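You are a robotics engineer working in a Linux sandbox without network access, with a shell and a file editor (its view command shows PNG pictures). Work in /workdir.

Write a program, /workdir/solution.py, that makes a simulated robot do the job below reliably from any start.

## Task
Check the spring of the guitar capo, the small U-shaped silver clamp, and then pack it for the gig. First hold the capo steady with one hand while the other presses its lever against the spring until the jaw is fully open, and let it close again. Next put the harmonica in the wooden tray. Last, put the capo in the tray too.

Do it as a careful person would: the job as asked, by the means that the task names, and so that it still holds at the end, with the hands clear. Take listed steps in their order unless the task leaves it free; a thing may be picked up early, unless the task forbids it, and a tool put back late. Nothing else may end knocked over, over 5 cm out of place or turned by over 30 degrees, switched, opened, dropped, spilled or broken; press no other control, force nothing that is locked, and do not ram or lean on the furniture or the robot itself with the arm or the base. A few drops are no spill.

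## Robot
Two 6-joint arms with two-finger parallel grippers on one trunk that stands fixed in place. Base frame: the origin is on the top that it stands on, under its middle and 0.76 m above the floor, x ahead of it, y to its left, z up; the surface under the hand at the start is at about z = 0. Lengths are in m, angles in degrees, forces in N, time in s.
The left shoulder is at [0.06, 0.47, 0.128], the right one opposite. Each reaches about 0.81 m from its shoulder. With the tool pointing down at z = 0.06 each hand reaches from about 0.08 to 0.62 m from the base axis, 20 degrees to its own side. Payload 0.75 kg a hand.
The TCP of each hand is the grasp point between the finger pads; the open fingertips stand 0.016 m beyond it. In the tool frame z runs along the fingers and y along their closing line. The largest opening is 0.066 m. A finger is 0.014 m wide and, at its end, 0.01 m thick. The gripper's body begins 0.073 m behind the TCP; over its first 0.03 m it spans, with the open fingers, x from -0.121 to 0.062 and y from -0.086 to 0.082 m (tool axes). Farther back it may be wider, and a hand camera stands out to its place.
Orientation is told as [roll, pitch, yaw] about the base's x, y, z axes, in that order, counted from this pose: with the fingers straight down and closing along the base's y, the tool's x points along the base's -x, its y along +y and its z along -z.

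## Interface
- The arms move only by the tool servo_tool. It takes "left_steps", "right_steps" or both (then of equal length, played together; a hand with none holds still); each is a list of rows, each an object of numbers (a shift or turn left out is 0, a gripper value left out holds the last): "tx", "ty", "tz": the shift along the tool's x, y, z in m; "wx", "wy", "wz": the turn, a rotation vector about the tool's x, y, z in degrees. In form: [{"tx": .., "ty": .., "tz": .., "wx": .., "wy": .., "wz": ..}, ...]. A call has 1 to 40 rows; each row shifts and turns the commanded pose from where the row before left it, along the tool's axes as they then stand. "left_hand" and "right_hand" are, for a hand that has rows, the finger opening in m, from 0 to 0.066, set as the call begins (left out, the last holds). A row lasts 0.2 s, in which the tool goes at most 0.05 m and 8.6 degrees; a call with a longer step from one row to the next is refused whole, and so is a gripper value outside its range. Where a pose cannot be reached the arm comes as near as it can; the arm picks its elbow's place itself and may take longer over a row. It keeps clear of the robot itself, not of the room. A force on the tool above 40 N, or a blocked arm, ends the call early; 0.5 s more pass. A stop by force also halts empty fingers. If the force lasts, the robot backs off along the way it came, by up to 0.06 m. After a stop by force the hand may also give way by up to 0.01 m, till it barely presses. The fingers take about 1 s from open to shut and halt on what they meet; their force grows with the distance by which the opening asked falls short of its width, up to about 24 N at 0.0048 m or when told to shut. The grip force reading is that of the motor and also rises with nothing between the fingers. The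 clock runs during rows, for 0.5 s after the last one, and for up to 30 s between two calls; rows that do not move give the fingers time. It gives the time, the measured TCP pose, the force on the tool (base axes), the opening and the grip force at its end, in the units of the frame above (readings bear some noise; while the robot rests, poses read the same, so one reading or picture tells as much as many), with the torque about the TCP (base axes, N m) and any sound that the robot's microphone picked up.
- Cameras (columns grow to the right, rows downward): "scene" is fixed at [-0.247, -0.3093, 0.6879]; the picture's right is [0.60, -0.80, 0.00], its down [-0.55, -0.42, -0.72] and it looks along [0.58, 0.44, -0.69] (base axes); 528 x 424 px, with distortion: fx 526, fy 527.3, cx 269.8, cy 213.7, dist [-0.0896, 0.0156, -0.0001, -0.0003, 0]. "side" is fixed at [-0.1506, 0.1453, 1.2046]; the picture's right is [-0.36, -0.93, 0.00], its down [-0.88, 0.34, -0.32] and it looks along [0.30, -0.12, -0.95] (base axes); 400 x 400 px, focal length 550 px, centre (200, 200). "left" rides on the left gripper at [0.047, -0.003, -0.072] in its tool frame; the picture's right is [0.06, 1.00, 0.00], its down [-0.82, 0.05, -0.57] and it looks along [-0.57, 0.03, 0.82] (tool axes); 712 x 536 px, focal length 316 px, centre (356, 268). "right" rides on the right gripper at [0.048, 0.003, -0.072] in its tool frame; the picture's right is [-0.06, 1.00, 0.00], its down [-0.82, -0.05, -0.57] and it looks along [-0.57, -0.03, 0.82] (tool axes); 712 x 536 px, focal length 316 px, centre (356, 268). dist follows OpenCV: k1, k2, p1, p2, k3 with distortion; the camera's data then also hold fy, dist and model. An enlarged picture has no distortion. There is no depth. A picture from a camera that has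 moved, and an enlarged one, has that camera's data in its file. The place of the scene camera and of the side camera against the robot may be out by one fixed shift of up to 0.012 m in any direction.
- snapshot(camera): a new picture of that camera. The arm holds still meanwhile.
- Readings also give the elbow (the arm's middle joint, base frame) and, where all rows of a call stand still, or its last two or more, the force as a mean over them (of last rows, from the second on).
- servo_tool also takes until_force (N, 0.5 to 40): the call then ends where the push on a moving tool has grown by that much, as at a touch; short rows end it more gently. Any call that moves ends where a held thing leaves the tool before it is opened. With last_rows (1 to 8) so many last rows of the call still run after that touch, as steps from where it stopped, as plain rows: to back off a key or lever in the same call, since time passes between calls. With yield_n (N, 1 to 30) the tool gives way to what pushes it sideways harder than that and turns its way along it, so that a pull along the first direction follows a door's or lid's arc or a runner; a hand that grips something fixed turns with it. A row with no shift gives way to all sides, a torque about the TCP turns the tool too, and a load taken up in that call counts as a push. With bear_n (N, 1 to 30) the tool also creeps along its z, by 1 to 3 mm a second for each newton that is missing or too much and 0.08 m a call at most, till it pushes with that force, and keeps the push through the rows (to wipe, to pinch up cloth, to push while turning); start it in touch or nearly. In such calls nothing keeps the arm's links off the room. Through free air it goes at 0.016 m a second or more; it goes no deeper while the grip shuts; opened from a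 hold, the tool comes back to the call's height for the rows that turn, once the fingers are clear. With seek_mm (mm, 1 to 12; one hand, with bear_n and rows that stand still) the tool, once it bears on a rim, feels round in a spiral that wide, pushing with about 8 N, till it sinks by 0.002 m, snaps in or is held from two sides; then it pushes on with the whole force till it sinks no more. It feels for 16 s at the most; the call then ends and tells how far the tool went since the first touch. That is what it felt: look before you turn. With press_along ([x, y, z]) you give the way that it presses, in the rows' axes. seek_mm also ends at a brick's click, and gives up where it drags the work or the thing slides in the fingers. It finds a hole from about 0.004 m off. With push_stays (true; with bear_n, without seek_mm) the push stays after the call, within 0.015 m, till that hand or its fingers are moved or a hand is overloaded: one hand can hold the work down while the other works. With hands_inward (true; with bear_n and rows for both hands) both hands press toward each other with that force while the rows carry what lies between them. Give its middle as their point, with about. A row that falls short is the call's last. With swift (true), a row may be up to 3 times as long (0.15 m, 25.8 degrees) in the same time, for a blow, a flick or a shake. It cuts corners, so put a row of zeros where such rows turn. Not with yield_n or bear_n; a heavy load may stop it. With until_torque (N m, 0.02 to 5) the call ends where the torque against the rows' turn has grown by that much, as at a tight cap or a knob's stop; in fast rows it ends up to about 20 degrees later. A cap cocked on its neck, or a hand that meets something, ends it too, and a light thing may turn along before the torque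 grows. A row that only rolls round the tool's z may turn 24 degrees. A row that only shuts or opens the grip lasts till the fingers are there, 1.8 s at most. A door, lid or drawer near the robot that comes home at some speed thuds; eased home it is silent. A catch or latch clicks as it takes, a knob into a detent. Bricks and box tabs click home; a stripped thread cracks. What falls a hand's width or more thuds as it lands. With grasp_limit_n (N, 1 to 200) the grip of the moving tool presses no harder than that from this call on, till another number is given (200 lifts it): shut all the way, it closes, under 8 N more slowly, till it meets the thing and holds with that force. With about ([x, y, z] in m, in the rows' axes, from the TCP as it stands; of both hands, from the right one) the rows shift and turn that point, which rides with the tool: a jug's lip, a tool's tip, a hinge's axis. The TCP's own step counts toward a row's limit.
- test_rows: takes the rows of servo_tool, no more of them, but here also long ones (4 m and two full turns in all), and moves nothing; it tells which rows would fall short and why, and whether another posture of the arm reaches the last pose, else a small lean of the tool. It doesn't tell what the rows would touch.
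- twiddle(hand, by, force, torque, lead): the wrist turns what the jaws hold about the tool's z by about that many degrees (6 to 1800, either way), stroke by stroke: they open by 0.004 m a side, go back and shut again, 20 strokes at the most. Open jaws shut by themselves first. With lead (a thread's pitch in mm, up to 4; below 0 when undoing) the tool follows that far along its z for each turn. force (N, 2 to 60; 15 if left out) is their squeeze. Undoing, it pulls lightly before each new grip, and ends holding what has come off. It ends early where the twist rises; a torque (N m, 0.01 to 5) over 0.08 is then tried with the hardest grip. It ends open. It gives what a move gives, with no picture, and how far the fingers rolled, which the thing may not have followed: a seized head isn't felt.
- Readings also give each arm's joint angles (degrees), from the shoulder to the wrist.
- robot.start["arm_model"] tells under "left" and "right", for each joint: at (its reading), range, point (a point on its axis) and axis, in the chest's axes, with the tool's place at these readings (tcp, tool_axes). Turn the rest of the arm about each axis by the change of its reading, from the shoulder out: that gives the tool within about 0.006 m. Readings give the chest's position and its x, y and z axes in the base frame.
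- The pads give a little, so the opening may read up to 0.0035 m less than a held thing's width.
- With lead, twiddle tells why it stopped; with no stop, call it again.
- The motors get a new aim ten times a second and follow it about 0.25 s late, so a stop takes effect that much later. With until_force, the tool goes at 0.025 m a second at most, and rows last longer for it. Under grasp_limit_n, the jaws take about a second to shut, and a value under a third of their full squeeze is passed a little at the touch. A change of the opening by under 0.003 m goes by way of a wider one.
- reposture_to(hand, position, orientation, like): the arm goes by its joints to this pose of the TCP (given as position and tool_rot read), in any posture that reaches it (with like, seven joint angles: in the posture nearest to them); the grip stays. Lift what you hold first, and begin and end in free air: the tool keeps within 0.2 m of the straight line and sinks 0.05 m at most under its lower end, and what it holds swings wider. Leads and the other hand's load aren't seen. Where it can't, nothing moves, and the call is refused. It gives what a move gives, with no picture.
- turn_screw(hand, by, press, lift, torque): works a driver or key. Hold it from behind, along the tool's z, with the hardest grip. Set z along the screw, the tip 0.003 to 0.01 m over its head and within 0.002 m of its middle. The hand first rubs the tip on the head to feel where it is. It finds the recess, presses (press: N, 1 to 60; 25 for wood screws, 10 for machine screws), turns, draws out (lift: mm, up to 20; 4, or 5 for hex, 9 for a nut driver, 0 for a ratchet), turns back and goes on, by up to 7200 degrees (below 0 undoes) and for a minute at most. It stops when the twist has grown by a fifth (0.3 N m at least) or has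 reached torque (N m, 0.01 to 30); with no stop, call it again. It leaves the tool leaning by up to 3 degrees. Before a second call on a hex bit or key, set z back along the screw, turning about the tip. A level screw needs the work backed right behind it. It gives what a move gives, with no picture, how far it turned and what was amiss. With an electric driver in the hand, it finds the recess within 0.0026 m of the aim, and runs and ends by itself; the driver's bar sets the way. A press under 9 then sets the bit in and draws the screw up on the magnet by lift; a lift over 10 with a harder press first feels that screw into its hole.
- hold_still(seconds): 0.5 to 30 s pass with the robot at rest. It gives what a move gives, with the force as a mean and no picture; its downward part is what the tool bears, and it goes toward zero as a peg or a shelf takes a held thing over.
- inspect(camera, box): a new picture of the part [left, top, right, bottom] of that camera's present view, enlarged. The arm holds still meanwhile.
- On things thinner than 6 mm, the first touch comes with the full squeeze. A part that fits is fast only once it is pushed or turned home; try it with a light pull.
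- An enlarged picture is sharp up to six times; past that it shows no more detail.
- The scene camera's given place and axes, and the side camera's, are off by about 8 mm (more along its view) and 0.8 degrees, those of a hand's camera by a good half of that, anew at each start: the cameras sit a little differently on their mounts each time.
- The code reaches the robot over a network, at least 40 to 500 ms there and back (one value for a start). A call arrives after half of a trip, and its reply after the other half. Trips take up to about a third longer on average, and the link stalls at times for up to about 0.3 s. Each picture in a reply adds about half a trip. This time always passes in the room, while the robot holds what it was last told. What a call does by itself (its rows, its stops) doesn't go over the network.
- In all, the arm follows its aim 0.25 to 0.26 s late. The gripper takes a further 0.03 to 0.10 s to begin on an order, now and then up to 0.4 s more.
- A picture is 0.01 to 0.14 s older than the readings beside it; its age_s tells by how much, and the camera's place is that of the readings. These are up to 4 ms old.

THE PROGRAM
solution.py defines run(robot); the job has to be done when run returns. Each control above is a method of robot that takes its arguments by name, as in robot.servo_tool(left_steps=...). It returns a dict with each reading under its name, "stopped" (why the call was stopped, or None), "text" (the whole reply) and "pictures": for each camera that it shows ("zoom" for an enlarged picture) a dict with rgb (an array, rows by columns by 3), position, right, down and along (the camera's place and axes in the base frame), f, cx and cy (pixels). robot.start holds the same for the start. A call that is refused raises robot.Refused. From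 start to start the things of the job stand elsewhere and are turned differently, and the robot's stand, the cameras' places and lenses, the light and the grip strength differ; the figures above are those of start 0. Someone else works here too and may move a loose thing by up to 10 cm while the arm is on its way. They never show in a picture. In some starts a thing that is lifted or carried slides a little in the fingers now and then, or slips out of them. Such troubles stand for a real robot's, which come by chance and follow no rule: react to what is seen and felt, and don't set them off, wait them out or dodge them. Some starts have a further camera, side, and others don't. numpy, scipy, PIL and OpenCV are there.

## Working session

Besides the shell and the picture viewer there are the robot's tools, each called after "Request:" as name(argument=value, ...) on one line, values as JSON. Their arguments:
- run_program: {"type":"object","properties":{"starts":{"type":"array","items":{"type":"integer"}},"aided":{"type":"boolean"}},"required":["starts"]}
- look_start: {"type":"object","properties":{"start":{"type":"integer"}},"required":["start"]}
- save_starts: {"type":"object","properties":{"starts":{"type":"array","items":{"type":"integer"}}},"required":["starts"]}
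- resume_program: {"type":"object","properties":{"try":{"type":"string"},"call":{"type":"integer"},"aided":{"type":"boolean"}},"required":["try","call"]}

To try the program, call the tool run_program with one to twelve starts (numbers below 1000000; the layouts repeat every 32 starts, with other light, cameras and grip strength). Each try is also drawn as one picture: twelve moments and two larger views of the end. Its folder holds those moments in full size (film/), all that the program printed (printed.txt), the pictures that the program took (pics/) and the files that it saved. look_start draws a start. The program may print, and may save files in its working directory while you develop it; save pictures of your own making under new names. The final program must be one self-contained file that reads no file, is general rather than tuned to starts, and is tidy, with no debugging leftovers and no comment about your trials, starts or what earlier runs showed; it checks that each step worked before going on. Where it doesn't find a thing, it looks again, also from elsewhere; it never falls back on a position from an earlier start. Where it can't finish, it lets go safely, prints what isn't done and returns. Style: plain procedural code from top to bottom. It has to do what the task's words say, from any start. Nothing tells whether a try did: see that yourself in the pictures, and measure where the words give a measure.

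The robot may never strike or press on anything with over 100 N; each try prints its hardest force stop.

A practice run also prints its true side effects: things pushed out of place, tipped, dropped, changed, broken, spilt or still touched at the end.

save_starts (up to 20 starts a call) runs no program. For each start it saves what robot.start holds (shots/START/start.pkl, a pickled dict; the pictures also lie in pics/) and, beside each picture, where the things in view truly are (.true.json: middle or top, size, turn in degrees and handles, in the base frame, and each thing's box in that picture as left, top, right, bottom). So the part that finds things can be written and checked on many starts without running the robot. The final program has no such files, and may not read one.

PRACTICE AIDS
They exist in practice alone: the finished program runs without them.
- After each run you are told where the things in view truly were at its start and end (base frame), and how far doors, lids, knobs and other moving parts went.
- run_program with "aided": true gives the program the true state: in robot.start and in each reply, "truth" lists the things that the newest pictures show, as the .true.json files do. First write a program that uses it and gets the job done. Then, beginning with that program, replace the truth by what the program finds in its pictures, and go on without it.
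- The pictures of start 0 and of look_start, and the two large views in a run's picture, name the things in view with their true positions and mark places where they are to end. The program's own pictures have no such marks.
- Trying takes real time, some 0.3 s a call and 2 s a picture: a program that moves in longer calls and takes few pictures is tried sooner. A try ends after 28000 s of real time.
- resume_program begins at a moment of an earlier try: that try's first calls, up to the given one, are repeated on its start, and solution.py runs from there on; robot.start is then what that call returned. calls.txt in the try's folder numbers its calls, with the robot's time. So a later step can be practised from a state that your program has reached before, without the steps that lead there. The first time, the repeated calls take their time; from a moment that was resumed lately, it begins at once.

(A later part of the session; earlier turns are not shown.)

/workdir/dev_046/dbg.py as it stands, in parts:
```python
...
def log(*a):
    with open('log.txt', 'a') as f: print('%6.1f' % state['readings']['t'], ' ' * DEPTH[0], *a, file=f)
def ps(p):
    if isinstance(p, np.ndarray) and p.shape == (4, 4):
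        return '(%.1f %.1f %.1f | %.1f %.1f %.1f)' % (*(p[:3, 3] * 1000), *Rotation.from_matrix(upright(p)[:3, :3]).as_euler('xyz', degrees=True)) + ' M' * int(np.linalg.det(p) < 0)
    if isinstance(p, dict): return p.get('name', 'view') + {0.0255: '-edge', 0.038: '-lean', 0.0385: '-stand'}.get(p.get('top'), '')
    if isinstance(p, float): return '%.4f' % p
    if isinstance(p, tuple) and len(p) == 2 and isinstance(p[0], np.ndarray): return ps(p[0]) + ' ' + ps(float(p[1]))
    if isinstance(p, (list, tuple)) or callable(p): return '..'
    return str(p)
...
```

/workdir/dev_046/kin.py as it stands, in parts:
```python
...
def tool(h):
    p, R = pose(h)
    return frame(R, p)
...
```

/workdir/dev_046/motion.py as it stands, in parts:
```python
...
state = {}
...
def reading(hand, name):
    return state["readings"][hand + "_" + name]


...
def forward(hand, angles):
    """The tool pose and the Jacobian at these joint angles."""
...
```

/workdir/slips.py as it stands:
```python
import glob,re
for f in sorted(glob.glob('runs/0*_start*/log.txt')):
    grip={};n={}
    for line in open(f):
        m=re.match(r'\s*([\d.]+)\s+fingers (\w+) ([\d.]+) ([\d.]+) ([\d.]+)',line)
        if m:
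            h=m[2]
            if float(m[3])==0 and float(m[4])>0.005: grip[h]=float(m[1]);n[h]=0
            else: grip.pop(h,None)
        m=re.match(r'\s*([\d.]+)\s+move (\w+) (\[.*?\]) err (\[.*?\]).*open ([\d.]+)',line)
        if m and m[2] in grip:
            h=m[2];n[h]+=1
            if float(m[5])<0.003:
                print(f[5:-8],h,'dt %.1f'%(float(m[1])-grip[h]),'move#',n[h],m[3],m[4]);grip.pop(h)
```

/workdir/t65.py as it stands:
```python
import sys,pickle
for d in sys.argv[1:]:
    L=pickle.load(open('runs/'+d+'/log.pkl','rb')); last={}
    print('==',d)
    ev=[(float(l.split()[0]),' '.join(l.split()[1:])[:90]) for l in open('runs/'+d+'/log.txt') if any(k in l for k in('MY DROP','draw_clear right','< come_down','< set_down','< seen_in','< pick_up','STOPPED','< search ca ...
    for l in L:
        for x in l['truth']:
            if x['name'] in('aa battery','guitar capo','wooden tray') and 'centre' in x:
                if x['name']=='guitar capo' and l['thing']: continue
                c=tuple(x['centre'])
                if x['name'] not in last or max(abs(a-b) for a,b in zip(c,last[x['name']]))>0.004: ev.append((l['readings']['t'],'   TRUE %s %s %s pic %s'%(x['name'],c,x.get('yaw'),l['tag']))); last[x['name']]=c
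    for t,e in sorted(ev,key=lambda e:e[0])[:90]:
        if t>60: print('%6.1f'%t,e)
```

View /workdir/runs/046_start159/film.png

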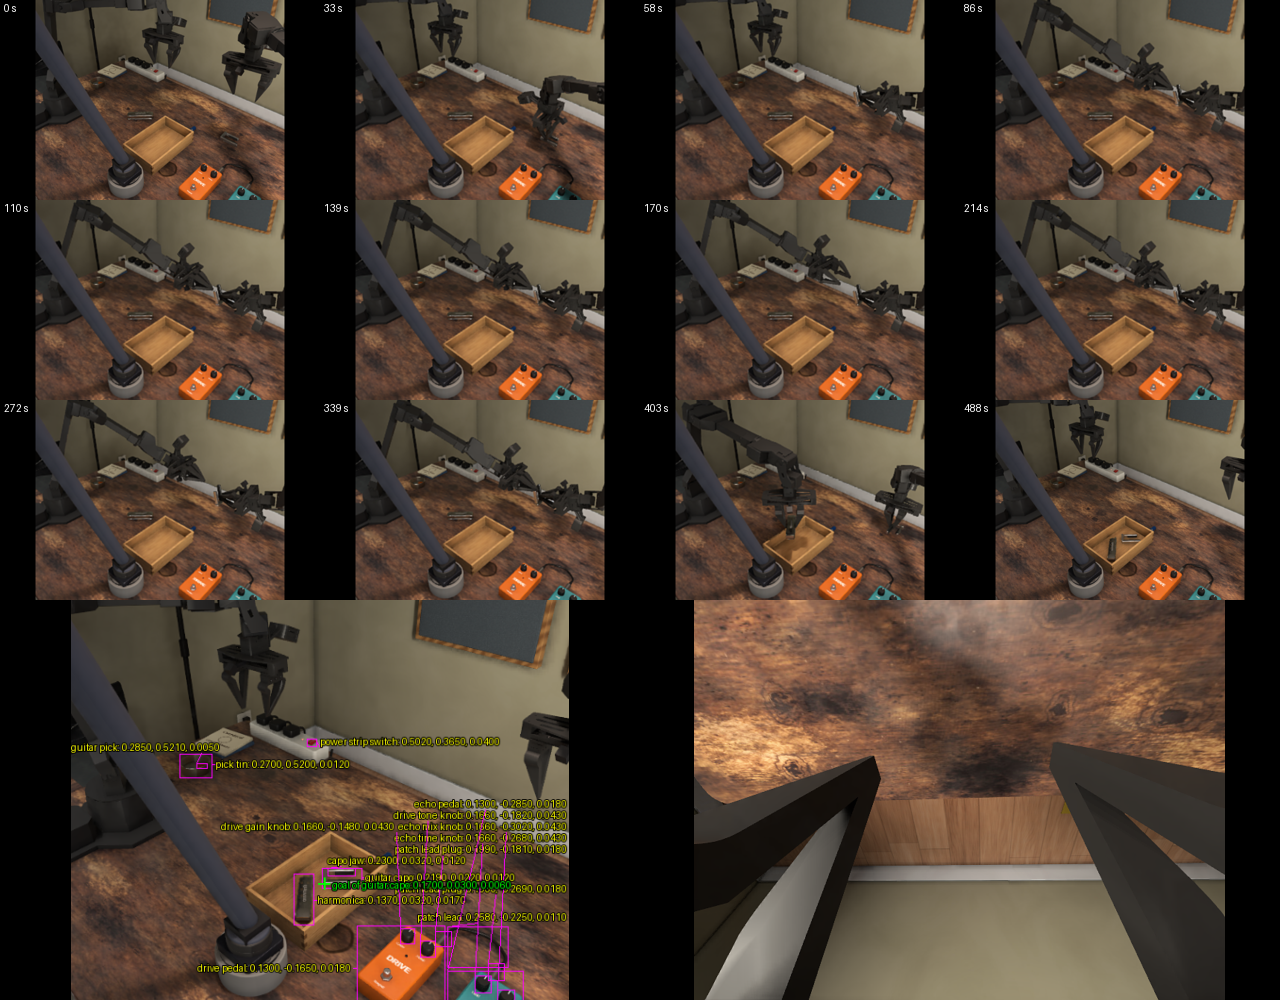

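```bash
cd /workdir && awk '/> face_capo/{on=1} /< check_spring/{on=0} on' runs/046_start159/log.txt | grep -v "GAP" | awk '{ $1=$1; print }' | grep -E "FIT|enter|face|R \[" | sed -E 's/move left \[[^]]*\] //; s/open [0-9.]+ //' | awk 'NR<=62' | cut -c1-150
```

```text
60.2 > face_capo (-24.9 -0.8 -2.7 | 0.0 30.0 0.0)
66.6 err [ 2.3 0.6 -5.3] 0.8 F [-11 11 -7] R [-0.8 -0.3 1.1]
72.8 err [-0.6 -0.9 -0.7] 0.5 F [13 -8 -5] R [-1. -0.4 1.4]
72.8 FIT 8 capo (379.9 -38.2 133.4 | 8.0 67.3 -82.3) jaw -0.0 m 0.98 s 1.00 TIP [-45. 17.5 -42.2]
72.8 FIT 8 capo (380.0 -37.3 133.5 | 9.3 66.8 -81.1) jaw -0.0 m 0.98 s 1.00 TIP [-44.6 17.7 -41.2]
81.6 err [-0.5 -1.2 0.9] 0.3 F [ 3 -1 5] R [-1. -0.3 1.7]
81.6 FIT 9 capo (380.0 -40.6 135.2 | 10.3 66.8 -79.9) jaw -0.0 m 1.00 s 0.88 TIP [-31.1 -0.9 -22.8]
81.6 FIT 9 capo (380.1 -40.9 135.3 | 10.0 66.9 -80.2) jaw 0.0 m 1.00 s 0.88 TIP [-31.1 -1.1 -23.2]
84.4 err [ 1.5 0.4 -0.3] 0.3 F [-5 7 3] R [-1. -0.3 1.9]
84.4 FIT 10 capo (380.5 -41.4 134.9 | 10.1 66.8 -79.6) jaw -0.0 m 0.99 s 0.74 TIP [-22.9 0.5 -6.5]
84.4 FIT 10 capo (380.6 -41.6 134.9 | 9.9 66.5 -80.0) jaw -0.0 m 0.99 s 0.75 TIP [-23. 0.3 -6.5]
84.4 FIT 11 capo (395.1 -39.1 136.7 | -0.3 67.2 -91.2) jaw -0.0 m 0.96 s 0.51
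84.4 FIT 11 capo (394.5 -38.3 136.0 | -2.3 62.8 -90.5) jaw -0.0 m 0.96 s 0.54
84.4 FIT 11 capo (394.7 -36.2 136.3 | -0.5 75.1 -90.1) jaw -0.0 m 0.94 s 0.53
84.4 FIT 11 capo (395.1 -43.8 137.2 | 0.6 48.4 -89.3) jaw 0.0 m 0.88 s 0.53
84.4 FIT 11 capo (395.0 -37.1 137.8 | 0.7 83.5 -90.2) jaw 0.0 m 0.92 s 0.52
84.4 < face_capo (380.6 -41.6 134.9 | 9.9 66.5 -80.0)
84.4 > enter_capo (378.1 -29.3 156.5 | 149.7 82.1 60.8) [ 0. -0.0009 0.0009 0. ] 0.0022
87.8 err [ 0.8 0.6 -1.5] 0.4 F [ 11 -11 -5] R [-1.3 -0.4 2.2]
89.5 err [-0.7 0.5 -0.1] 0.0 F [ 12 -10 -6] R [-1.3 -0.4 2.3]
91.2 err [-1.5 0.7 1.1] 0.3 F [-9 10 2] R [-1.3 -0.4 2.4]
92.8 err [-0.4 -0.3 -0.3] 0.4 F [-10 10 3] R [-1.3 -0.4 2.5]
94.5 err [-1.2 0.3 -0.8] 0.3 F [-10 9 3] R [-1.3 -0.4 2.6]
96.1 err [ 0.2 -1.2 -0.1] 0.3 F [-8 11 3] R [-1.3 -0.4 2.7]
97.8 err [-0.1 -0.3 1.4] 0.5 F [-6 6 3] R [-1.1 -0.4 2.6]
99.5 err [-0.8 1.5 -1.3] 0.1 F [-9 11 3] R [-1.2 -0.4 2.6]
101.1 err [ 2.2 1.7 -1.1] 0.4 F [-11 15 2] R [ 1.7 -3.3 2.9]
103.2 err [-1.3 -2.5 1.3] 0.1 F [ 12 -11 -6] R [-0.4 -1.5 2.7]
104.8 err [ 1.3 -0.8 -0.7] 0.1 F [ 10 -11 -6] R [-0.5 -1.4 2.8]
106.5 err [-0.9 1.1 0.8] 0.4 F [-5 6 -1] R [-0.6 -1.3 2.8]
108.2 err [-0.3 -0.9 -1. ] 0.3 F [-9 10 2] R [-0.7 -1.2 2.9]
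109.8 err [ 0.8 0.9 -0.3] 0.5 F [-9 9 2] R [-0.8 -1.1 3. ]
111.5 err [-0.2 0. 1.4] 0.2 F [-10 10 3] R [-0.8 -1. 3.1]
113.1 err [-0.7 0.3 -0.5] 0.4 F [-9 10 3] R [-0.9 -1. 3.1]
114.8 err [ 0.2 2.1 -0.1] 0.2 F [-10 14 2] R [-0.2 -1.6 3.2]
116.5 err [3.1 1.2 0.1] 0.3 F [-12 18 2] R [ 3.7 -5. 3.4]
118.6 err [-2.7 -2.6 0.4] 0.3 F [ 11 -11 -6] R [-0.5 -1.1 3.4]
120.4 err [ 1.3 -0.5 0.1] 0.1 F [ 11 -11 -6] R [-0.6 -1. 3.5]
122.1 err [-2.1 0.2 1.2] 0.3 F [-8 7 2] R [-0.7 -0.9 3.5]
123.7 err [-1.1 0.7 -2.1] 0.3 F [-10 10 3] R [-0.8 -0.8 3.6]
125.4 err [ 0.7 -0.7 0.3] 0.3 F [-10 10 1] R [-0.9 -0.7 3.6]
127.1 err [-0.3 -1. 0.7] 0.3 F [-6 9 4] R [-0.9 -0.7 3.7]
128.7 err [ 0.3 -0.7 -1.5] 0.5 F [-10 11 2] R [-1. -0.6 3.7]
130.4 err [-0.2 0.2 -0.6] 0.3 F [-10 13 2] R [-0.9 -0.7 3.8]
132.1 err [ 1.8 1.3 -0.1] 0.6 F [-11 15 2] R [ 1.4 -2.6 3.9]
134.3 err [-1.1 -3.4 1.1] 0.1 F [ 11 -13 -6] R [-0.4 -1.4 3.6]
136.0 err [-0.1 1.1 -0. ] 0.2 F [ 11 -11 -5] R [-0.5 -1.3 3.7]
137.6 err [-0.9 0.3 2.2] 0.4 F [-10 10 2] R [-0.6 -1.2 3.7]
139.3 err [ 0.4 1.2 -0.6] 0.1 F [-9 10 2] R [-0.7 -1.1 3.7]
140.9 err [-0.2 -0.7 -0.9] 0.3 F [-9 10 2] R [-0.8 -1. 3.8]
142.6 err [ 0.2 0.9 -2. ] 0.5 F [-8 9 3] R [-0.9 -1. 3.8]
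144.3 err [-0.2 -0.9 -1.6] 0.1 F [-10 11 3] R [-0.9 -0.9 3.8]
145.9 err [ 0.3 -0.1 -1.2] 0.4 F [-10 14 0] R [-0.1 -1.6 3.9]
147.6 err [ 1.1 1.7 -0.9] 0.3 F [-12 17 0] R [ 1.8 -3. 4.3]
147.6 < enter_capo False
150.3 err [-0.7 -3.7 3. ] 0.6 F [ 10 -11 -5] R [-0.3 -1.1 4.5]
150.3 FIT 12 capo (396.0 -39.6 139.3 | 1.2 67.4 -89.5) jaw 0.6 m 0.93 s 0.50
157.6 err [-1.7 2.1 0.8] 0.7 F [ 12 -10 3] R [-0.7 -0.8 4.5]
157.6 FIT 13 capo (395.4 -39.6 139.1 | -0.3 69.6 -90.5) jaw -0.0 m 0.95 s 0.49
157.6 FIT 13 capo (394.9 -39.8 138.4 | -1.5 61.8 -91.2) jaw 0.0 m 0.92 s 0.52
157.6 FIT 13 capo (395.0 -36.6 138.7 | -1.4 77.4 -90.6) jaw -0.0 m 0.94 s 0.53
157.6 FIT 13 capo (395.6 -44.7 139.4 | 0.9 49.2 -89.1) jaw -0.0 m 0.88 s 0.52
```

```bash
cd /workdir && cat > dev/drop3.py <<'EOF'

# practice only: one drop of my own during the presenting move
DROPS = dict(right=1)
_send2 = send
def send(paths, opening=None):
    for h in paths:
        arm = state[h]
        if DROPS.get(h, 0) > 0 and arm['thing'] and opening is None and len(paths) == 1 and reading(h, 'opening') > 0.004:
            end = forward(h, paths[h][-1])[0]
            if end[2, 2] > -0.6 and len(paths[h]) > 10:
                rnd = np.random.default_rng(int(abs(state['robot'].start['left_position'][0] * 1e4 + state['robot'].start['pictures']['left']['rgb'].sum())))
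                k = int(rnd.uniform(0.25, 0.95) * (len(paths[h]) - 2)); q = paths[h][k]
                DROPS[h] -= 1
                _send2({h: paths[h][:k + 1] + [q] * 2})
                log('MY DROP', h, ps(tool(h)))
                _send2({h: [q] * 4}, reading(h, 'opening') + 0.01); _send2({h: [q] * 7}, 0)
                return False
    return _send2(paths, opening)
EOF
sh mk.sh dev/dbg.py dev/drop3.py
```

```text
(no output)
```

Request:
run_program(starts=[0,4,7,9,13,19], aided=true)

```text
start 0: the program ran to its end; ended at 295 s after 135 calls; force stops 0; side effects: none; picture: runs/047_start0/film.png
truly, at the start (base frame, m): guitar capo middle [0.336, -0.143, 0.006], turned -36.0 degrees; capo jaw middle [0.328, -0.154, 0.006], turned to -0.0 degrees (shut 0.0, open 25.0); harmonica middle [0.209, 0.177, 0.011], turned 50.0 degrees; wooden tray top [0.17, 0.03, 0.006], turned 0.0 degrees; patch lead middle [0.258, -0.225, 0.011]; aa battery middle [0.3, 0.0, 0.007], turned 0.0 degrees; patch lead plug middle [0.199, -0.181, 0.018], turned -90.0 degrees; drive gain knob middle [0.166, -0.148, 0.043], turned to 135.0 degrees (shut 0.0, open 270.0); drive tone knob middle [0.166, -0.182, 0.043], turned to 135.0 degrees (shut 0.0, open 270.0); patch lead plug middle [0.199, -0.269, 0.018], turned -90.0 degrees; wooden tray middle [0.17, 0.03, 0.023], turned 0.0 degrees; echo time knob middle [0.166, -0.268, 0.043], turned to 135.0 degrees (shut 0.0, open 270.0); echo mix knob middle [0.166, -0.302, 0.043], turned to 135.0 degrees (shut 0.0, open 270.0); drive pedal middle [0.13, -0.165, 0.018], turned -90.0 degrees; drive pedal footswitch middle [0.094, -0.165, 0.046], slid to -0.0 (shut 0.0, open 0.002); echo pedal middle [0.13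, -0.285, 0.018], turned -90.0 degrees
truly, at the end (base frame, m): guitar capo middle [0.222, 0.023, 0.012], turned 130.0 degrees; capo jaw middle [0.233, 0.032, 0.012], turned to -0.0 degrees (shut 0.0, open 25.0); harmonica middle [0.137, 0.033, 0.017], turned -140.0 degrees; wooden tray top [0.17, 0.03, 0.006], turned 0.0 degrees; patch lead middle [0.258, -0.225, 0.011]; patch lead plug middle [0.199, -0.269, 0.018], turned -90.0 degrees; patch lead plug middle [0.199, -0.181, 0.018], turned -90.0 degrees; power strip switch middle [0.502, 0.365, 0.04], turned to 12.0 degrees (shut -12.0, open 12.0); echo time knob middle [0.166, -0.268, 0.043], turned to 135.0 degrees (shut 0.0, open 270.0); drive tone knob middle [0.166, -0.182, 0.043], turned to 135.0 degrees (shut 0.0, open 270.0); echo mix knob middle [0.166, -0.302, 0.043], turned to 135.0 degrees (shut 0.0, open 270.0); drive gain knob middle [0.166, -0.148, 0.043], turned to 135.0 degrees (shut 0.0, open 270.0); pick tin middle [0.27, 0.52, 0.012], turned 0.0 degrees; guitar pick middle [0.285, 0.521, 0.005], turned -180.0 degrees; guitar pick middle [0.255, 0.519, 0.005], turned 0.0 degrees; echo pedal middle [0.13, -0.285, 0.018], turned -90.0 degrees
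truly, parts that move: capo jaw turns from 0 (shut) to 25 (open) degrees: -0 at the start, -0 to 25 on the way, -0 at the end; drive gain knob turns from 0 (shut) to 270 (open) degrees: 135 at the start, 135 to 135 on the way, 135 at the end; drive tone knob turns from 0 (shut) to 270 (open) degrees: 135 at the start, 135 to 135 on the way, 135 at the end; echo time knob turns from 0 (shut) to 270 (open) degrees: 135 at the start, 135 to 135 on the way, 135 at the end; echo mix knob turns from 0 (shut) to 270 (open) degrees: 135 at the start, 135 to 135 on the way, 135 at the end; drive pedal footswitch slides from 0 (shut) to 2 (open) mm: -0 at the start, -0 to -0 on the way, -0 at the end; echo pedal footswitch slides from 0 (shut) to 2 (open) mm: -0 at the start, -0 to -0 on the way, -0 at the end; power strip switch turns from -12 (shut) to 12 (open) degrees: 12 at the start, 12 to 12 on the way, 12 at the end
All done.

start 4: the program ran to its end; ended at 457 s after 179 calls; force stops 0; side effects: none; picture: runs/047_start4/film.png
truly, at the start (base frame, m): guitar capo middle [0.337, -0.09, 0.006], turned 43.0 degrees; capo jaw middle [0.347, -0.101, 0.006], turned to -0.0 degrees (shut 0.0, open 25.0); harmonica middle [0.368, 0.236, 0.011], turned 19.0 degrees; wooden tray top [0.22, 0.08, 0.006], turned 0.0 degrees; drive gain knob middle [0.216, -0.098, 0.043], turned to 135.0 degrees (shut 0.0, open 270.0); drive tone knob middle [0.216, -0.132, 0.043], turned to 135.0 degrees (shut 0.0, open 270.0); patch lead plug middle [0.249, -0.131, 0.018], turned -90.0 degrees; patch lead middle [0.308, -0.175, 0.011]; drive pedal footswitch middle [0.144, -0.115, 0.046], slid to -0.0 (shut 0.0, open 0.002); echo time knob middle [0.216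, -0.218, 0.043], turned to 135.0 degrees (shut 0.0, open 270.0); drive pedal middle [0.18, -0.115, 0.018], turned -90.0 degrees; patch lead plug middle [0.249, -0.219, 0.018], turned -90.0 degrees; echo mix knob middle [0.216, -0.252, 0.043], turned to 135.0 degrees (shut 0.0, open 270.0); echo pedal footswitch middle [0.144, -0.235, 0.046], slid to -0.0 (shut 0.0, open 0.002); echo pedal middle [0.18, -0.235, 0.018], turned -90.0 degrees; aa battery middle [0.35, 0.05, 0.007], turned 0.0 degrees
truly, at the end (base frame, m): guitar capo middle [0.271, 0.072, 0.012], turned 131.0 degrees; capo jaw middle [0.282, 0.081, 0.012], turned to -0.0 degrees (shut 0.0, open 25.0); harmonica middle [0.187, 0.077, 0.017], turned 40.0 degrees; wooden tray top [0.219, 0.078, 0.006], turned 0.0 degrees; patch lead middle [0.308, -0.175, 0.011]; patch lead plug middle [0.249, -0.219, 0.018], turned -90.0 degrees; echo mix knob middle [0.216, -0.252, 0.043], turned to 135.0 degrees (shut 0.0, open 270.0); echo time knob middle [0.216, -0.218, 0.043], turned to 135.0 degrees (shut 0.0, open 270.0); patch lead plug middle [0.249, -0.131, 0.018], turned -90.0 degrees; drive tone knob middle [0.216, -0.132, 0.043], turned to 135.0 degrees (shut 0.0, open 270.0); drive gain knob middle [0.216, -0.098, 0.043], turned to 135.0 degrees (shut 0.0, open 270.0); echo pedal middle [0.18, -0.235, 0.018], turned -90.0 degrees; echo pedal footswitch middle [0.144, -0.235, 0.046], slid to -0.0 (shut 0.0, open 0.002); drive pedal middle [0.18, -0.115, 0.018], turned -90.0 degrees; drive pedal footswitch middle [0.144, -0.115, 0.046], slid to -0.0 (shut 0.0, open 0.002); power strip switch middle [0.552, 0.415, 0.04], turned to 12.0 degrees (shut -12.0, open 12.0)
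truly, parts that move: capo jaw turns from 0 (shut) to 25 (open) degrees: -0 at the start, -0 to 25 on the way, -0 at the end; drive gain knob turns from 0 (shut) to 270 (open) degrees: 135 at the start, 135 to 135 on the way, 135 at the end; drive tone knob turns from 0 (shut) to 270 (open) degrees: 135 at the start, 135 to 135 on the way, 135 at the end; drive pedal footswitch slides from 0 (shut) to 2 (open) mm: -0 at the start, -0 to -0 on the way, -0 at the end; echo time knob turns from 0 (shut) to 270 (open) degrees: 135 at the start, 135 to 135 on the way, 135 at the end; echo mix knob turns from 0 (shut) to 270 (open) degrees: 135 at the start, 135 to 135 on the way, 135 at the end; echo pedal footswitch slides from 0 (shut) to 2 (open) mm: -0 at the start, -0 to -0 on the way, -0 at the end; power strip switch turns from -12 (shut) to 12 (open) degrees: 12 at the start, 12 to 12 on the way, 12 at the end
All done.

start 7: the program ran to its end; ended at 380 s after 134 calls; force stops 0; side effects: none; picture: runs/047_start7/film.png
truly, at the start (base frame, m): guitar capo middle [0.374, -0.029, 0.006], turned -170.0 degrees; capo jaw middle [0.372, -0.015, 0.006], turned to -0.0 degrees (shut 0.0, open 25.0); harmonica middle [0.249, 0.231, 0.011], turned -137.0 degrees; wooden tray top [0.17, 0.08, 0.006], turned 0.0 degrees; patch lead middle [0.258, -0.175, 0.011]; patch lead plug middle [0.199, -0.131, 0.018], turned -90.0 degrees; drive gain knob middle [0.166, -0.098, 0.043], turned to 135.0 degrees (shut 0.0, open 270.0); aa battery middle [0.3, 0.05, 0.007], turned 0.0 degrees; drive tone knob middle [0.166, -0.132, 0.043], turned to 135.0 degrees (shut 0.0, open 270.0); patch lead plug middle [0.199, -0.219, 0.018], turned -90.0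 degrees; echo time knob middle [0.166, -0.218, 0.043], turned to 135.0 degrees (shut 0.0, open 270.0); power strip switch middle [0.502, 0.415, 0.04], turned to 12.0 degrees (shut -12.0, open 12.0); drive pedal middle [0.13, -0.115, 0.018], turned -90.0 degrees; echo mix knob middle [0.166, -0.252, 0.043], turned to 135.0 degrees (shut 0.0, open 270.0); drive pedal footswitch middle [0.094, -0.115, 0.046], slid to -0.0 (shut 0.0, open 0.002); wooden tray middle [0.17, 0.08, 0.023], turned 0.0 degrees
truly, at the end (base frame, m): guitar capo middle [0.22, 0.069, 0.012], turned 129.0 degrees; capo jaw middle [0.231, 0.078, 0.012], turned to -0.0 degrees (shut 0.0, open 25.0); harmonica middle [0.134, 0.076, 0.016], turned 40.0 degrees; wooden tray top [0.166, 0.077, 0.006], turned 0.0 degrees; patch lead middle [0.258, -0.175, 0.011]; patch lead plug middle [0.199, -0.219, 0.018], turned -90.0 degrees; echo mix knob middle [0.166, -0.252, 0.043], turned to 135.0 degrees (shut 0.0, open 270.0); echo time knob middle [0.166, -0.218, 0.043], turned to 135.0 degrees (shut 0.0, open 270.0); power strip switch middle [0.502, 0.415, 0.04], turned to 12.0 degrees (shut -12.0, open 12.0); patch lead plug middle [0.199, -0.131, 0.018], turned -90.0 degrees; drive tone knob middle [0.166, -0.132, 0.043], turned to 135.0 degrees (shut 0.0, open 270.0); drive gain knob middle [0.166, -0.098, 0.043], turned to 135.0 degrees (shut 0.0, open 270.0); echo pedal middle [0.13, -0.235, 0.018], turned -90.0 degrees; pick tin middle [0.27, 0.57, 0.012], turned 0.0 degrees; guitar pick middle [0.285, 0.571, 0.005], turned -180.0 degrees; echo pedal footswitch middle [0.094, -0.235, 0.046], slid to -0.0 (shut 0.0, open 0.002)
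truly, parts that move: capo jaw turns from 0 (shut) to 25 (open) degrees: -0 at the start, -0 to 25 on the way, -0 at the end; drive gain knob turns from 0 (shut) to 270 (open) degrees: 135 at the start, 135 to 135 on the way, 135 at the end; drive tone knob turns from 0 (shut) to 270 (open) degrees: 135 at the start, 135 to 135 on the way, 135 at the end; echo time knob turns from 0 (shut) to 270 (open) degrees: 135 at the start, 135 to 135 on the way, 135 at the end; power strip switch turns from -12 (shut) to 12 (open) degrees: 12 at the start, 12 to 12 on the way, 12 at the end; echo mix knob turns from 0 (shut) to 270 (open) degrees: 135 at the start, 135 to 135 on the way, 135 at the end; drive pedal footswitch slides from 0 (shut) to 2 (open) mm: -0 at the start, -0 to -0 on the way, -0 at the end; echo pedal footswitch slides from 0 (shut) to 2 (open) mm: -0 at the start, -0 to -0 on the way, -0 at the end
All done.

start 9: the program ran to its end; ended at 317 s after 156 calls; force stops 0; side effects: none; picture: runs/047_start9/film.png
truly, at the start (base frame, m): guitar capo middle [0.408, -0.151, 0.006], turned -87.0 degrees; capo jaw middle [0.393, -0.151, 0.006], turned to -0.0 degrees (shut 0.0, open 25.0); harmonica middle [0.257, 0.301, 0.011], turned 102.0 degrees; wooden tray top [0.17, 0.03, 0.006], turned 0.0 degrees; patch lead middle [0.258, -0.225, 0.011]; patch lead plug middle [0.199, -0.181, 0.018], turned -90.0 degrees; patch lead plug middle [0.199, -0.269, 0.018], turned -90.0 degrees; drive tone knob middle [0.166, -0.182, 0.043], turned to 135.0 degrees (shut 0.0, open 270.0); aa battery middle [0.3, 0.0, 0.007], turned 0.0 degrees; drive gain knob middle [0.166, -0.148, 0.043], turned to 135.0 degrees (shut 0.0, open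 270.0); echo time knob middle [0.166, -0.268, 0.043], turned to 135.0 degrees (shut 0.0, open 270.0); echo mix knob middle [0.166, -0.302, 0.043], turned to 135.0 degrees (shut 0.0, open 270.0); power strip switch middle [0.502, 0.365, 0.04], turned to 12.0 degrees (shut -12.0, open 12.0); drive pedal middle [0.13, -0.165, 0.018], turned -90.0 degrees; wooden tray middle [0.17, 0.03, 0.023], turned 0.0 degrees; echo pedal middle [0.13, -0.285, 0.018], turned -90.0 degrees
truly, at the end (base frame, m): guitar capo middle [0.218, 0.021, 0.012], turned 124.0 degrees; capo jaw middle [0.23, 0.029, 0.012], turned to -0.0 degrees (shut 0.0, open 25.0); harmonica middle [0.139, 0.033, 0.017], turned -139.0 degrees; wooden tray top [0.17, 0.03, 0.006], turned 0.0 degrees; patch lead middle [0.258, -0.225, 0.011]; patch lead plug middle [0.199, -0.269, 0.018], turned -90.0 degrees; power strip switch middle [0.502, 0.365, 0.04], turned to 12.0 degrees (shut -12.0, open 12.0); patch lead plug middle [0.199, -0.181, 0.018], turned -90.0 degrees; echo time knob middle [0.166, -0.268, 0.043], turned to 135.0 degrees (shut 0.0, open 270.0); drive tone knob middle [0.166, -0.182, 0.043], turned to 135.0 degrees (shut 0.0, open 270.0); echo mix knob middle [0.166, -0.302, 0.043], turned to 135.0 degrees (shut 0.0, open 270.0); drive gain knob middle [0.166, -0.148, 0.043], turned to 135.0 degrees (shut 0.0, open 270.0); pick tin middle [0.27, 0.52, 0.012], turned 0.0 degrees; guitar pick middle [0.285, 0.521, 0.005], turned -180.0 degrees; guitar pick middle [0.255, 0.519, 0.005], turned 0.0 degrees; echo pedal middle [0.13, -0.285, 0.018], turned -90.0 degrees
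truly, parts that move: capo jaw turns from 0 (shut) to 25 (open) degrees: -0 at the start, -0 to 25 on the way, -0 at the end; drive tone knob turns from 0 (shut) to 270 (open) degrees: 135 at the start, 135 to 135 on the way, 135 at the end; drive gain knob turns from 0 (shut) to 270 (open) degrees: 135 at the start, 135 to 135 on the way, 135 at the end; echo time knob turns from 0 (shut) to 270 (open) degrees: 135 at the start, 135 to 135 on the way, 135 at the end; echo mix knob turns from 0 (shut) to 270 (open) degrees: 135 at the start, 135 to 135 on the way, 135 at the end; power strip switch turns from -12 (shut) to 12 (open) degrees: 12 at the start, 12 to 12 on the way, 12 at the end; drive pedal footswitch slides from 0 (shut) to 2 (open) mm: -0 at the start, -0 to -0 on the way, -0 at the end
All done.

start 13: the program ran to its end; ended at 429 s after 178 calls; force stops 0; side effects: battery was pushed out of place; picture: runs/047_start13/film.png
truly, at the start (base frame, m): guitar capo middle [0.385, -0.005, 0.006], turned -126.0 degrees; capo jaw middle [0.374, 0.003, 0.006], turned to -0.0 degrees (shut 0.0, open 25.0); harmonica middle [0.24, 0.355, 0.011], turned 117.0 degrees; wooden tray top [0.17, 0.08, 0.006], turned 0.0 degrees; drive gain knob middle [0.166, -0.098, 0.043], turned to 135.0 degrees (shut 0.0, open 270.0); aa battery middle [0.3, 0.05, 0.007], turned 0.0 degrees; drive tone knob middle [0.166, -0.132, 0.043], turned to 135.0 degrees (shut 0.0, open 270.0); patch lead plug middle [0.199, -0.131, 0.018], turned -90.0 degrees; patch lead middle [0.258, -0.175, 0.011]; wooden tray middle [0.17, 0.08, 0.023], turned 0.0 degrees; drive pedal middle [0.13, -0.115, 0.018], turned -90.0 degrees; echo time knob middle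 [0.166, -0.218, 0.043], turned to 135.0 degrees (shut 0.0, open 270.0); patch lead plug middle [0.199, -0.219, 0.018], turned -90.0 degrees; echo mix knob middle [0.166, -0.252, 0.043], turned to 135.0 degrees (shut 0.0, open 270.0); power strip switch middle [0.502, 0.415, 0.04], turned to 12.0 degrees (shut -12.0, open 12.0); echo pedal middle [0.13, -0.235, 0.018], turned -90.0 degrees
truly, at the end (base frame, m): guitar capo middle [0.22, 0.077, 0.012], turned 135.0 degrees; capo jaw middle [0.23, 0.086, 0.012], turned to -0.0 degrees (shut 0.0, open 25.0); harmonica middle [0.141, 0.092, 0.017], turned -139.0 degrees; wooden tray top [0.172, 0.082, 0.006], turned 0.0 degrees; patch lead middle [0.258, -0.175, 0.011]; patch lead plug middle [0.199, -0.219, 0.018], turned -90.0 degrees; echo mix knob middle [0.166, -0.252, 0.043], turned to 135.0 degrees (shut 0.0, open 270.0); echo time knob middle [0.166, -0.218, 0.043], turned to 135.0 degrees (shut 0.0, open 270.0); patch lead plug middle [0.199, -0.131, 0.018], turned -90.0 degrees; aa battery middle [0.298, 0.114, 0.007], turned 2.0 degrees; power strip switch middle [0.502, 0.415, 0.04], turned to 12.0 degrees (shut -12.0, open 12.0); drive tone knob middle [0.166, -0.132, 0.043], turned to 135.0 degrees (shut 0.0, open 270.0); drive gain knob middle [0.166, -0.098, 0.043], turned to 135.0 degrees (shut 0.0, open 270.0); echo pedal middle [0.13, -0.235, 0.018], turned -90.0 degrees; wooden tray middle [0.172, 0.082, 0.023], turned 0.0 degrees; echo pedal footswitch middle [0.094, -0.235, 0.046], slid to -0.0 (shut 0.0, open 0.002)
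truly, parts that move: capo jaw turns from 0 (shut) to 25 (open) degrees: -0 at the start, -0 to 25 on the way, -0 at the end; drive gain knob turns from 0 (shut) to 270 (open) degrees: 135 at the start, 135 to 135 on the way, 135 at the end; drive tone knob turns from 0 (shut) to 270 (open) degrees: 135 at the start, 135 to 135 on the way, 135 at the end; echo time knob turns from 0 (shut) to 270 (open) degrees: 135 at the start, 135 to 135 on the way, 135 at the end; echo mix knob turns from 0 (shut) to 270 (open) degrees: 135 at the start, 135 to 135 on the way, 135 at the end; power strip switch turns from -12 (shut) to 12 (open) degrees: 12 at the start, 12 to 12 on the way, 12 at the end; drive pedal footswitch slides from 0 (shut) to 2 (open) mm: -0 at the start, -0 to -0 on the way, -0 at the end; echo pedal footswitch slides from 0 (shut) to 2 (open) mm: -0 at the start, -0 to -0 on the way, -0 at the end
All done.

start 19: the program ran to its end; ended at 492 s after 187 calls; force stops 0; side effects: none; picture: runs/047_start19/film.png
truly, at the start (base frame, m): guitar capo middle [0.387, -0.183, 0.006], turned 82.0 degrees; capo jaw middle [0.401, -0.185, 0.006], turned to -0.0 degrees (shut 0.0, open 25.0); harmonica middle [0.237, 0.384, 0.011], turned 99.0 degrees; wooden tray top [0.22, 0.08, 0.006], turned 0.0 degrees; drive gain knob middle [0.216, -0.098, 0.043], turned to 135.0 degrees (shut 0.0, open 270.0); drive tone knob middle [0.216, -0.132, 0.043], turned to 135.0 degrees (shut 0.0, open 270.0); patch lead plug middle [0.249, -0.131, 0.018], turned -90.0 degrees; drive pedal footswitch middle [0.144, -0.115, 0.046], slid to -0.0 (shut 0.0, open 0.002); echo time knob middle [0.216, -0.218, 0.043], turned to 135.0 degrees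 (shut 0.0, open 270.0); drive pedal middle [0.18, -0.115, 0.018], turned -90.0 degrees; patch lead middle [0.308, -0.175, 0.011]; echo mix knob middle [0.216, -0.252, 0.043], turned to 135.0 degrees (shut 0.0, open 270.0); patch lead plug middle [0.249, -0.219, 0.018], turned -90.0 degrees; wooden tray middle [0.22, 0.08, 0.023], turned 0.0 degrees; echo pedal footswitch middle [0.144, -0.235, 0.046], slid to -0.0 (shut 0.0, open 0.002); aa battery middle [0.35, 0.05, 0.007], turned 0.0 degrees
truly, at the end (base frame, m): guitar capo middle [0.262, 0.065, 0.012], turned 133.0 degrees; capo jaw middle [0.252, 0.055, 0.012], turned to -0.0 degrees (shut 0.0, open 25.0); harmonica middle [0.184, 0.076, 0.017], turned -141.0 degrees; wooden tray top [0.218, 0.078, 0.006], turned -1.0 degrees; patch lead middle [0.308, -0.175, 0.011]; patch lead plug middle [0.249, -0.219, 0.018], turned -90.0 degrees; echo mix knob middle [0.216, -0.252, 0.043], turned to 135.0 degrees (shut 0.0, open 270.0); echo time knob middle [0.216, -0.218, 0.043], turned to 135.0 degrees (shut 0.0, open 270.0); patch lead plug middle [0.249, -0.131, 0.018], turned -90.0 degrees; drive tone knob middle [0.216, -0.132, 0.043], turned to 135.0 degrees (shut 0.0, open 270.0); drive gain knob middle [0.216, -0.098, 0.043], turned to 135.0 degrees (shut 0.0, open 270.0); echo pedal middle [0.18, -0.235, 0.018], turned -90.0 degrees; echo pedal footswitch middle [0.144, -0.235, 0.046], slid to -0.0 (shut 0.0, open 0.002); drive pedal middle [0.18, -0.115, 0.018], turned -90.0 degrees; power strip switch middle [0.552, 0.415, 0.04], turned to 12.0 degrees (shut -12.0, open 12.0); drive pedal footswitch middle [0.144, -0.115, 0.046], slid to -0.0 (shut 0.0, open 0.002)
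truly, parts that move: capo jaw turns from 0 (shut) to 25 (open) degrees: -0 at the start, -0 to 25 on the way, -0 at the end; drive gain knob turns from 0 (shut) to 270 (open) degrees: 135 at the start, 135 to 135 on the way, 135 at the end; drive tone knob turns from 0 (shut) to 270 (open) degrees: 135 at the start, 135 to 135 on the way, 135 at the end; drive pedal footswitch slides from 0 (shut) to 2 (open) mm: -0 at the start, -0 to -0 on the way, -0 at the end; echo time knob turns from 0 (shut) to 270 (open) degrees: 135 at the start, 135 to 135 on the way, 135 at the end; echo mix knob turns from 0 (shut) to 270 (open) degrees: 135 at the start, 135 to 135 on the way, 135 at the end; echo pedal footswitch slides from 0 (shut) to 2 (open) mm: -0 at the start, -0 to -0 on the way, -0 at the end; power strip switch turns from -12 (shut) to 12 (open) degrees: 12 at the start, 12 to 12 on the way, 12 at the end
All done.
```

```bash
cd /workdir && sh mk.sh dev/dbg.py; python rep.py 047 | grep -v "^   m\|press first"; sed -i 's/if t>60:/if t>30 and t<200:/' t65.py; python t65.py 047_start13 | head -40
```

```text
runs/047_start0 | t 294.9 search 5 downF 0 enter 1 enterF 0 trayF 0 setdown 2 seenF 0 jaw ['26.7', '0.91']
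runs/047_start4 | t 456.8 search 7 downF 1 enter 1 enterF 0 trayF 0 setdown 2 seenF 0 jaw ['25.6', '1.96']
    323.3 STOPPED stopped in row 8 (left hand): the held thing left the tool; the commanded pose is now the measur
runs/047_start7 | t 379.3 search 5 downF 0 enter 1 enterF 0 trayF 0 setdown 2 seenF 0 jaw ['24.7', '0.13']
runs/047_start9 | t 317.2 search 5 downF 0 enter 1 enterF 0 trayF 0 setdown 2 seenF 0 jaw ['24.9', '0.12']
runs/047_start13 | t 428.9 search 7 downF 1 enter 1 enterF 0 trayF 0 setdown 3 seenF 0 jaw ['24.0', '1.47']
runs/047_start19 | t 492.3 search 7 downF 0 enter 1 enterF 0 trayF 0 setdown 2 seenF 0 jaw ['26.5', '0.39']
== 047_start13
  43.1 < come_down True
  48.1 < pick_up True
  58.9 MY DROP right (409.6 -59.5 133.4 | -176.5 -71.8 88.8)
  71.2 < search capo
  71.2 < choose_grip (3.6 -14.1 17.5 | 180.0 0.0 180.0) 0.0131
  71.2    TRUE guitar capo (0.309, 0.009, 0.006) 86.0 pic 7
  71.2    TRUE aa battery (0.296, 0.117, 0.007) 4.0 pic 7
  93.3 < come_down True
  98.1 < pick_up True
 114.9 TOUCH right [ 421. -194.3 27.6] [ 0.2 -0.2 -11.7] [5. 3. 9.] 0.0086 None
 120.1 < set_down True
 122.6 < search capo
 122.6 < choose_grip (11.6 14.3 17.5 | 180.0 0.0 180.0) 0.0500
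 122.6    TRUE guitar capo (0.419, -0.181, 0.006) -5.0 pic 14
 140.4 < come_down True
 145.2 < pick_up True
 170.2    TRUE guitar capo (0.403, -0.049, 0.148) -97.0 pic 21
```

```bash
cd /workdir && python slips.py | grep -v "^04[13457]" | cut -c1-100; grep -h GAP runs/046_start*/log.txt | awk '{print $3, $4, $6}' | sort -k3 -n | head -5;  grep -h GAP runs/046_start*/log.txt | awk '{print $3, $4, $6}' | sort -k2 -n | head -5
```

```text
017_start13 left dt 9.3 move# 3 [360 200 200] [   4.2 -160.4  -40.3]
017_start23 left dt 5.3 move# 2 [373   9 166] [ 4.7 -1.2 14.6]
018_start13 left dt 3.2 move# 1 [385 -19 149] [-2.9 -2.4  1.4]
018_start18 left dt 5.7 move# 2 [240 135  95] [-1.   0.5  1.6]
018_start5 left dt 4.3 move# 2 [364  33 133] [ 11.1 -29.8   5.6]
018_start6 right dt 5.7 move# 2 [ 424 -102   70] [-0.6  0.3  1.5]
018_start6 right dt 6.2 move# 2 [457 -77  80] [-2.  -0.2  1. ]
018_start6 right dt 2.2 move# 1 [481 -57  42] [-2.  -0.3 -3.8]
018_start6 right dt 5.6 move# 2 [486 -59  70] [-0.7 -0.6  2. ]
020_start6 right dt 10.9 move# 3 [410 -60 130] [ 1.2 -6.6  0.1]
021_start6 right dt 2.2 move# 1 [ 420 -102   40] [-1.  -0.3 -7.9]
022_start6 right dt 2.2 move# 1 [408 -78  39] [ 0.2 -0.9 -2.3]
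022_start6 right dt 2.2 move# 1 [ 421 -106   41] [-3.1  1.3 -4.2]
036_start6 right dt 5.4 move# 2 [284   7  95] [ 0.3  0.4 -0.6]
037_start31 left dt 2.7 move# 1 [245 195  52] [-0.5 -0.1  0.4]
038_start70 right dt 188.4 move# 6 [258  24  88] [ 164.5 -177.4    5. ]
039_start2 left dt 2.4 move# 1 [167 355  56] [0.3 0.3 0.8]
040_start43 left dt 5.5 move# 2 [291 377 130] [-0.5 -0.2  0.5]
040_start56 left dt 2.6 move# 1 [267 327  55] [-0.2  1.   0.5]
042_start122 right dt 178.1 move# 6 [207  35 122] [ 202.4 -181.2    7.4]
046_start134 left dt 2.3 move# 1 [182 319  53] [ 1.4 -1.1  2.6]
046_start140 right dt 6.0 move# 2 [ 432 -167  100] [-0.1  0.   0.2]
046_start154 left dt 4.5 move# 2 [297 302 130] [ 0.  -0.6 -0.4]
```

```bash
cd /workdir && cat ed.py && grep -n "send(" dev/motion.py dev/find.py dev/pick.py dev/job.py dev/dbg.py && grep -n "calibrated" dev/*.py | cut -c1-120; python -m pyflakes --version; python -m pycodestyle --version; awk 'length>120' dev/motion.py dev/vision.py dev/models.py dev/find.py dev/pick.py dev/job.py | wc -l
```

```text
def sub(f,*pairs):
    s=open(f).read()
    for a,b in pairs:
        assert s.count(a)==1,(f,a,s.count(a))
        s=s.replace(a,b)
    open(f,'w').write(s)
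def between(f,a,b,new):
    s=open(f).read();i=s.index(a);j=s.index(b,i) if b else len(s);open(f,'w').write(s[:i]+new+s[j:])
dev/motion.py:147:def send(paths, opening=None):
dev/motion.py:187:    arrived = send({hand: commands + commands[-1:] * 2}, opening)
dev/motion.py:210:    send({hand: [joints(hand) + LEAD_STILL] * 3})
dev/motion.py:214:    send({hand: [state[hand]["command"]] * 7}, opening)
dev/job.py:96:        send({"left": [inverse("left", upright(inside @ along), joints("left")) + LEAD_STILL] * 5}, opening)
dev/dbg.py:56:def send(paths, opening=None):
dev/dbg.py:58:    ok = _send(paths, opening)
dev/dbg.py:87:        pickle.dump(LOG, open('log.pkl', 'wb')); log('END real %.0f s' % (time.time() - t0), 'cal', state[
dev/find.py:17:    if match > state[hand].get("calibrated", 0):
dev/find.py:18:        state[hand].update(calibrated=match, correction=inv(view["camera"]) @ tool(hand) @ inv(pose) @ vi
dev/x.py:65:        pickle.dump(LOG, open('log.pkl', 'wb')); log('END real %.0f s' % (time.time() - t0), 'cal', state['l
9
python3.13: No module named pyflakes
python3.13: No module named pycodestyle
```

```bash
cd /workdir && grep -h "END real" runs/0[234]*_start*/log.txt | awk '{print $7; print $8}' | sort -n | awk '{a[NR]=$1} END{print NR, a[1],a[2],a[3],a[4],a[5],a[int(NR/2)],a[NR]}'; awk 'length>120 {print FILENAME": "FNR": "length}' dev/motion.py dev/vision.py dev/models.py dev/find.py dev/pick.py dev/job.py
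```

```text
252 0.8582728909817591 0.8582728909817591 0.8654854423075465 0.8654854423075465 0.8747473061174112 0.9646850985057286 1.0
dev/vision.py: 49: 121
dev/vision.py: 51: 127
dev/models.py: 9: 122
dev/models.py: 38: 127
dev/models.py: 102: 124
dev/pick.py: 100: 122
dev/pick.py: 134: 121
dev/pick.py: 198: 121
dev/job.py: 155: 123
```

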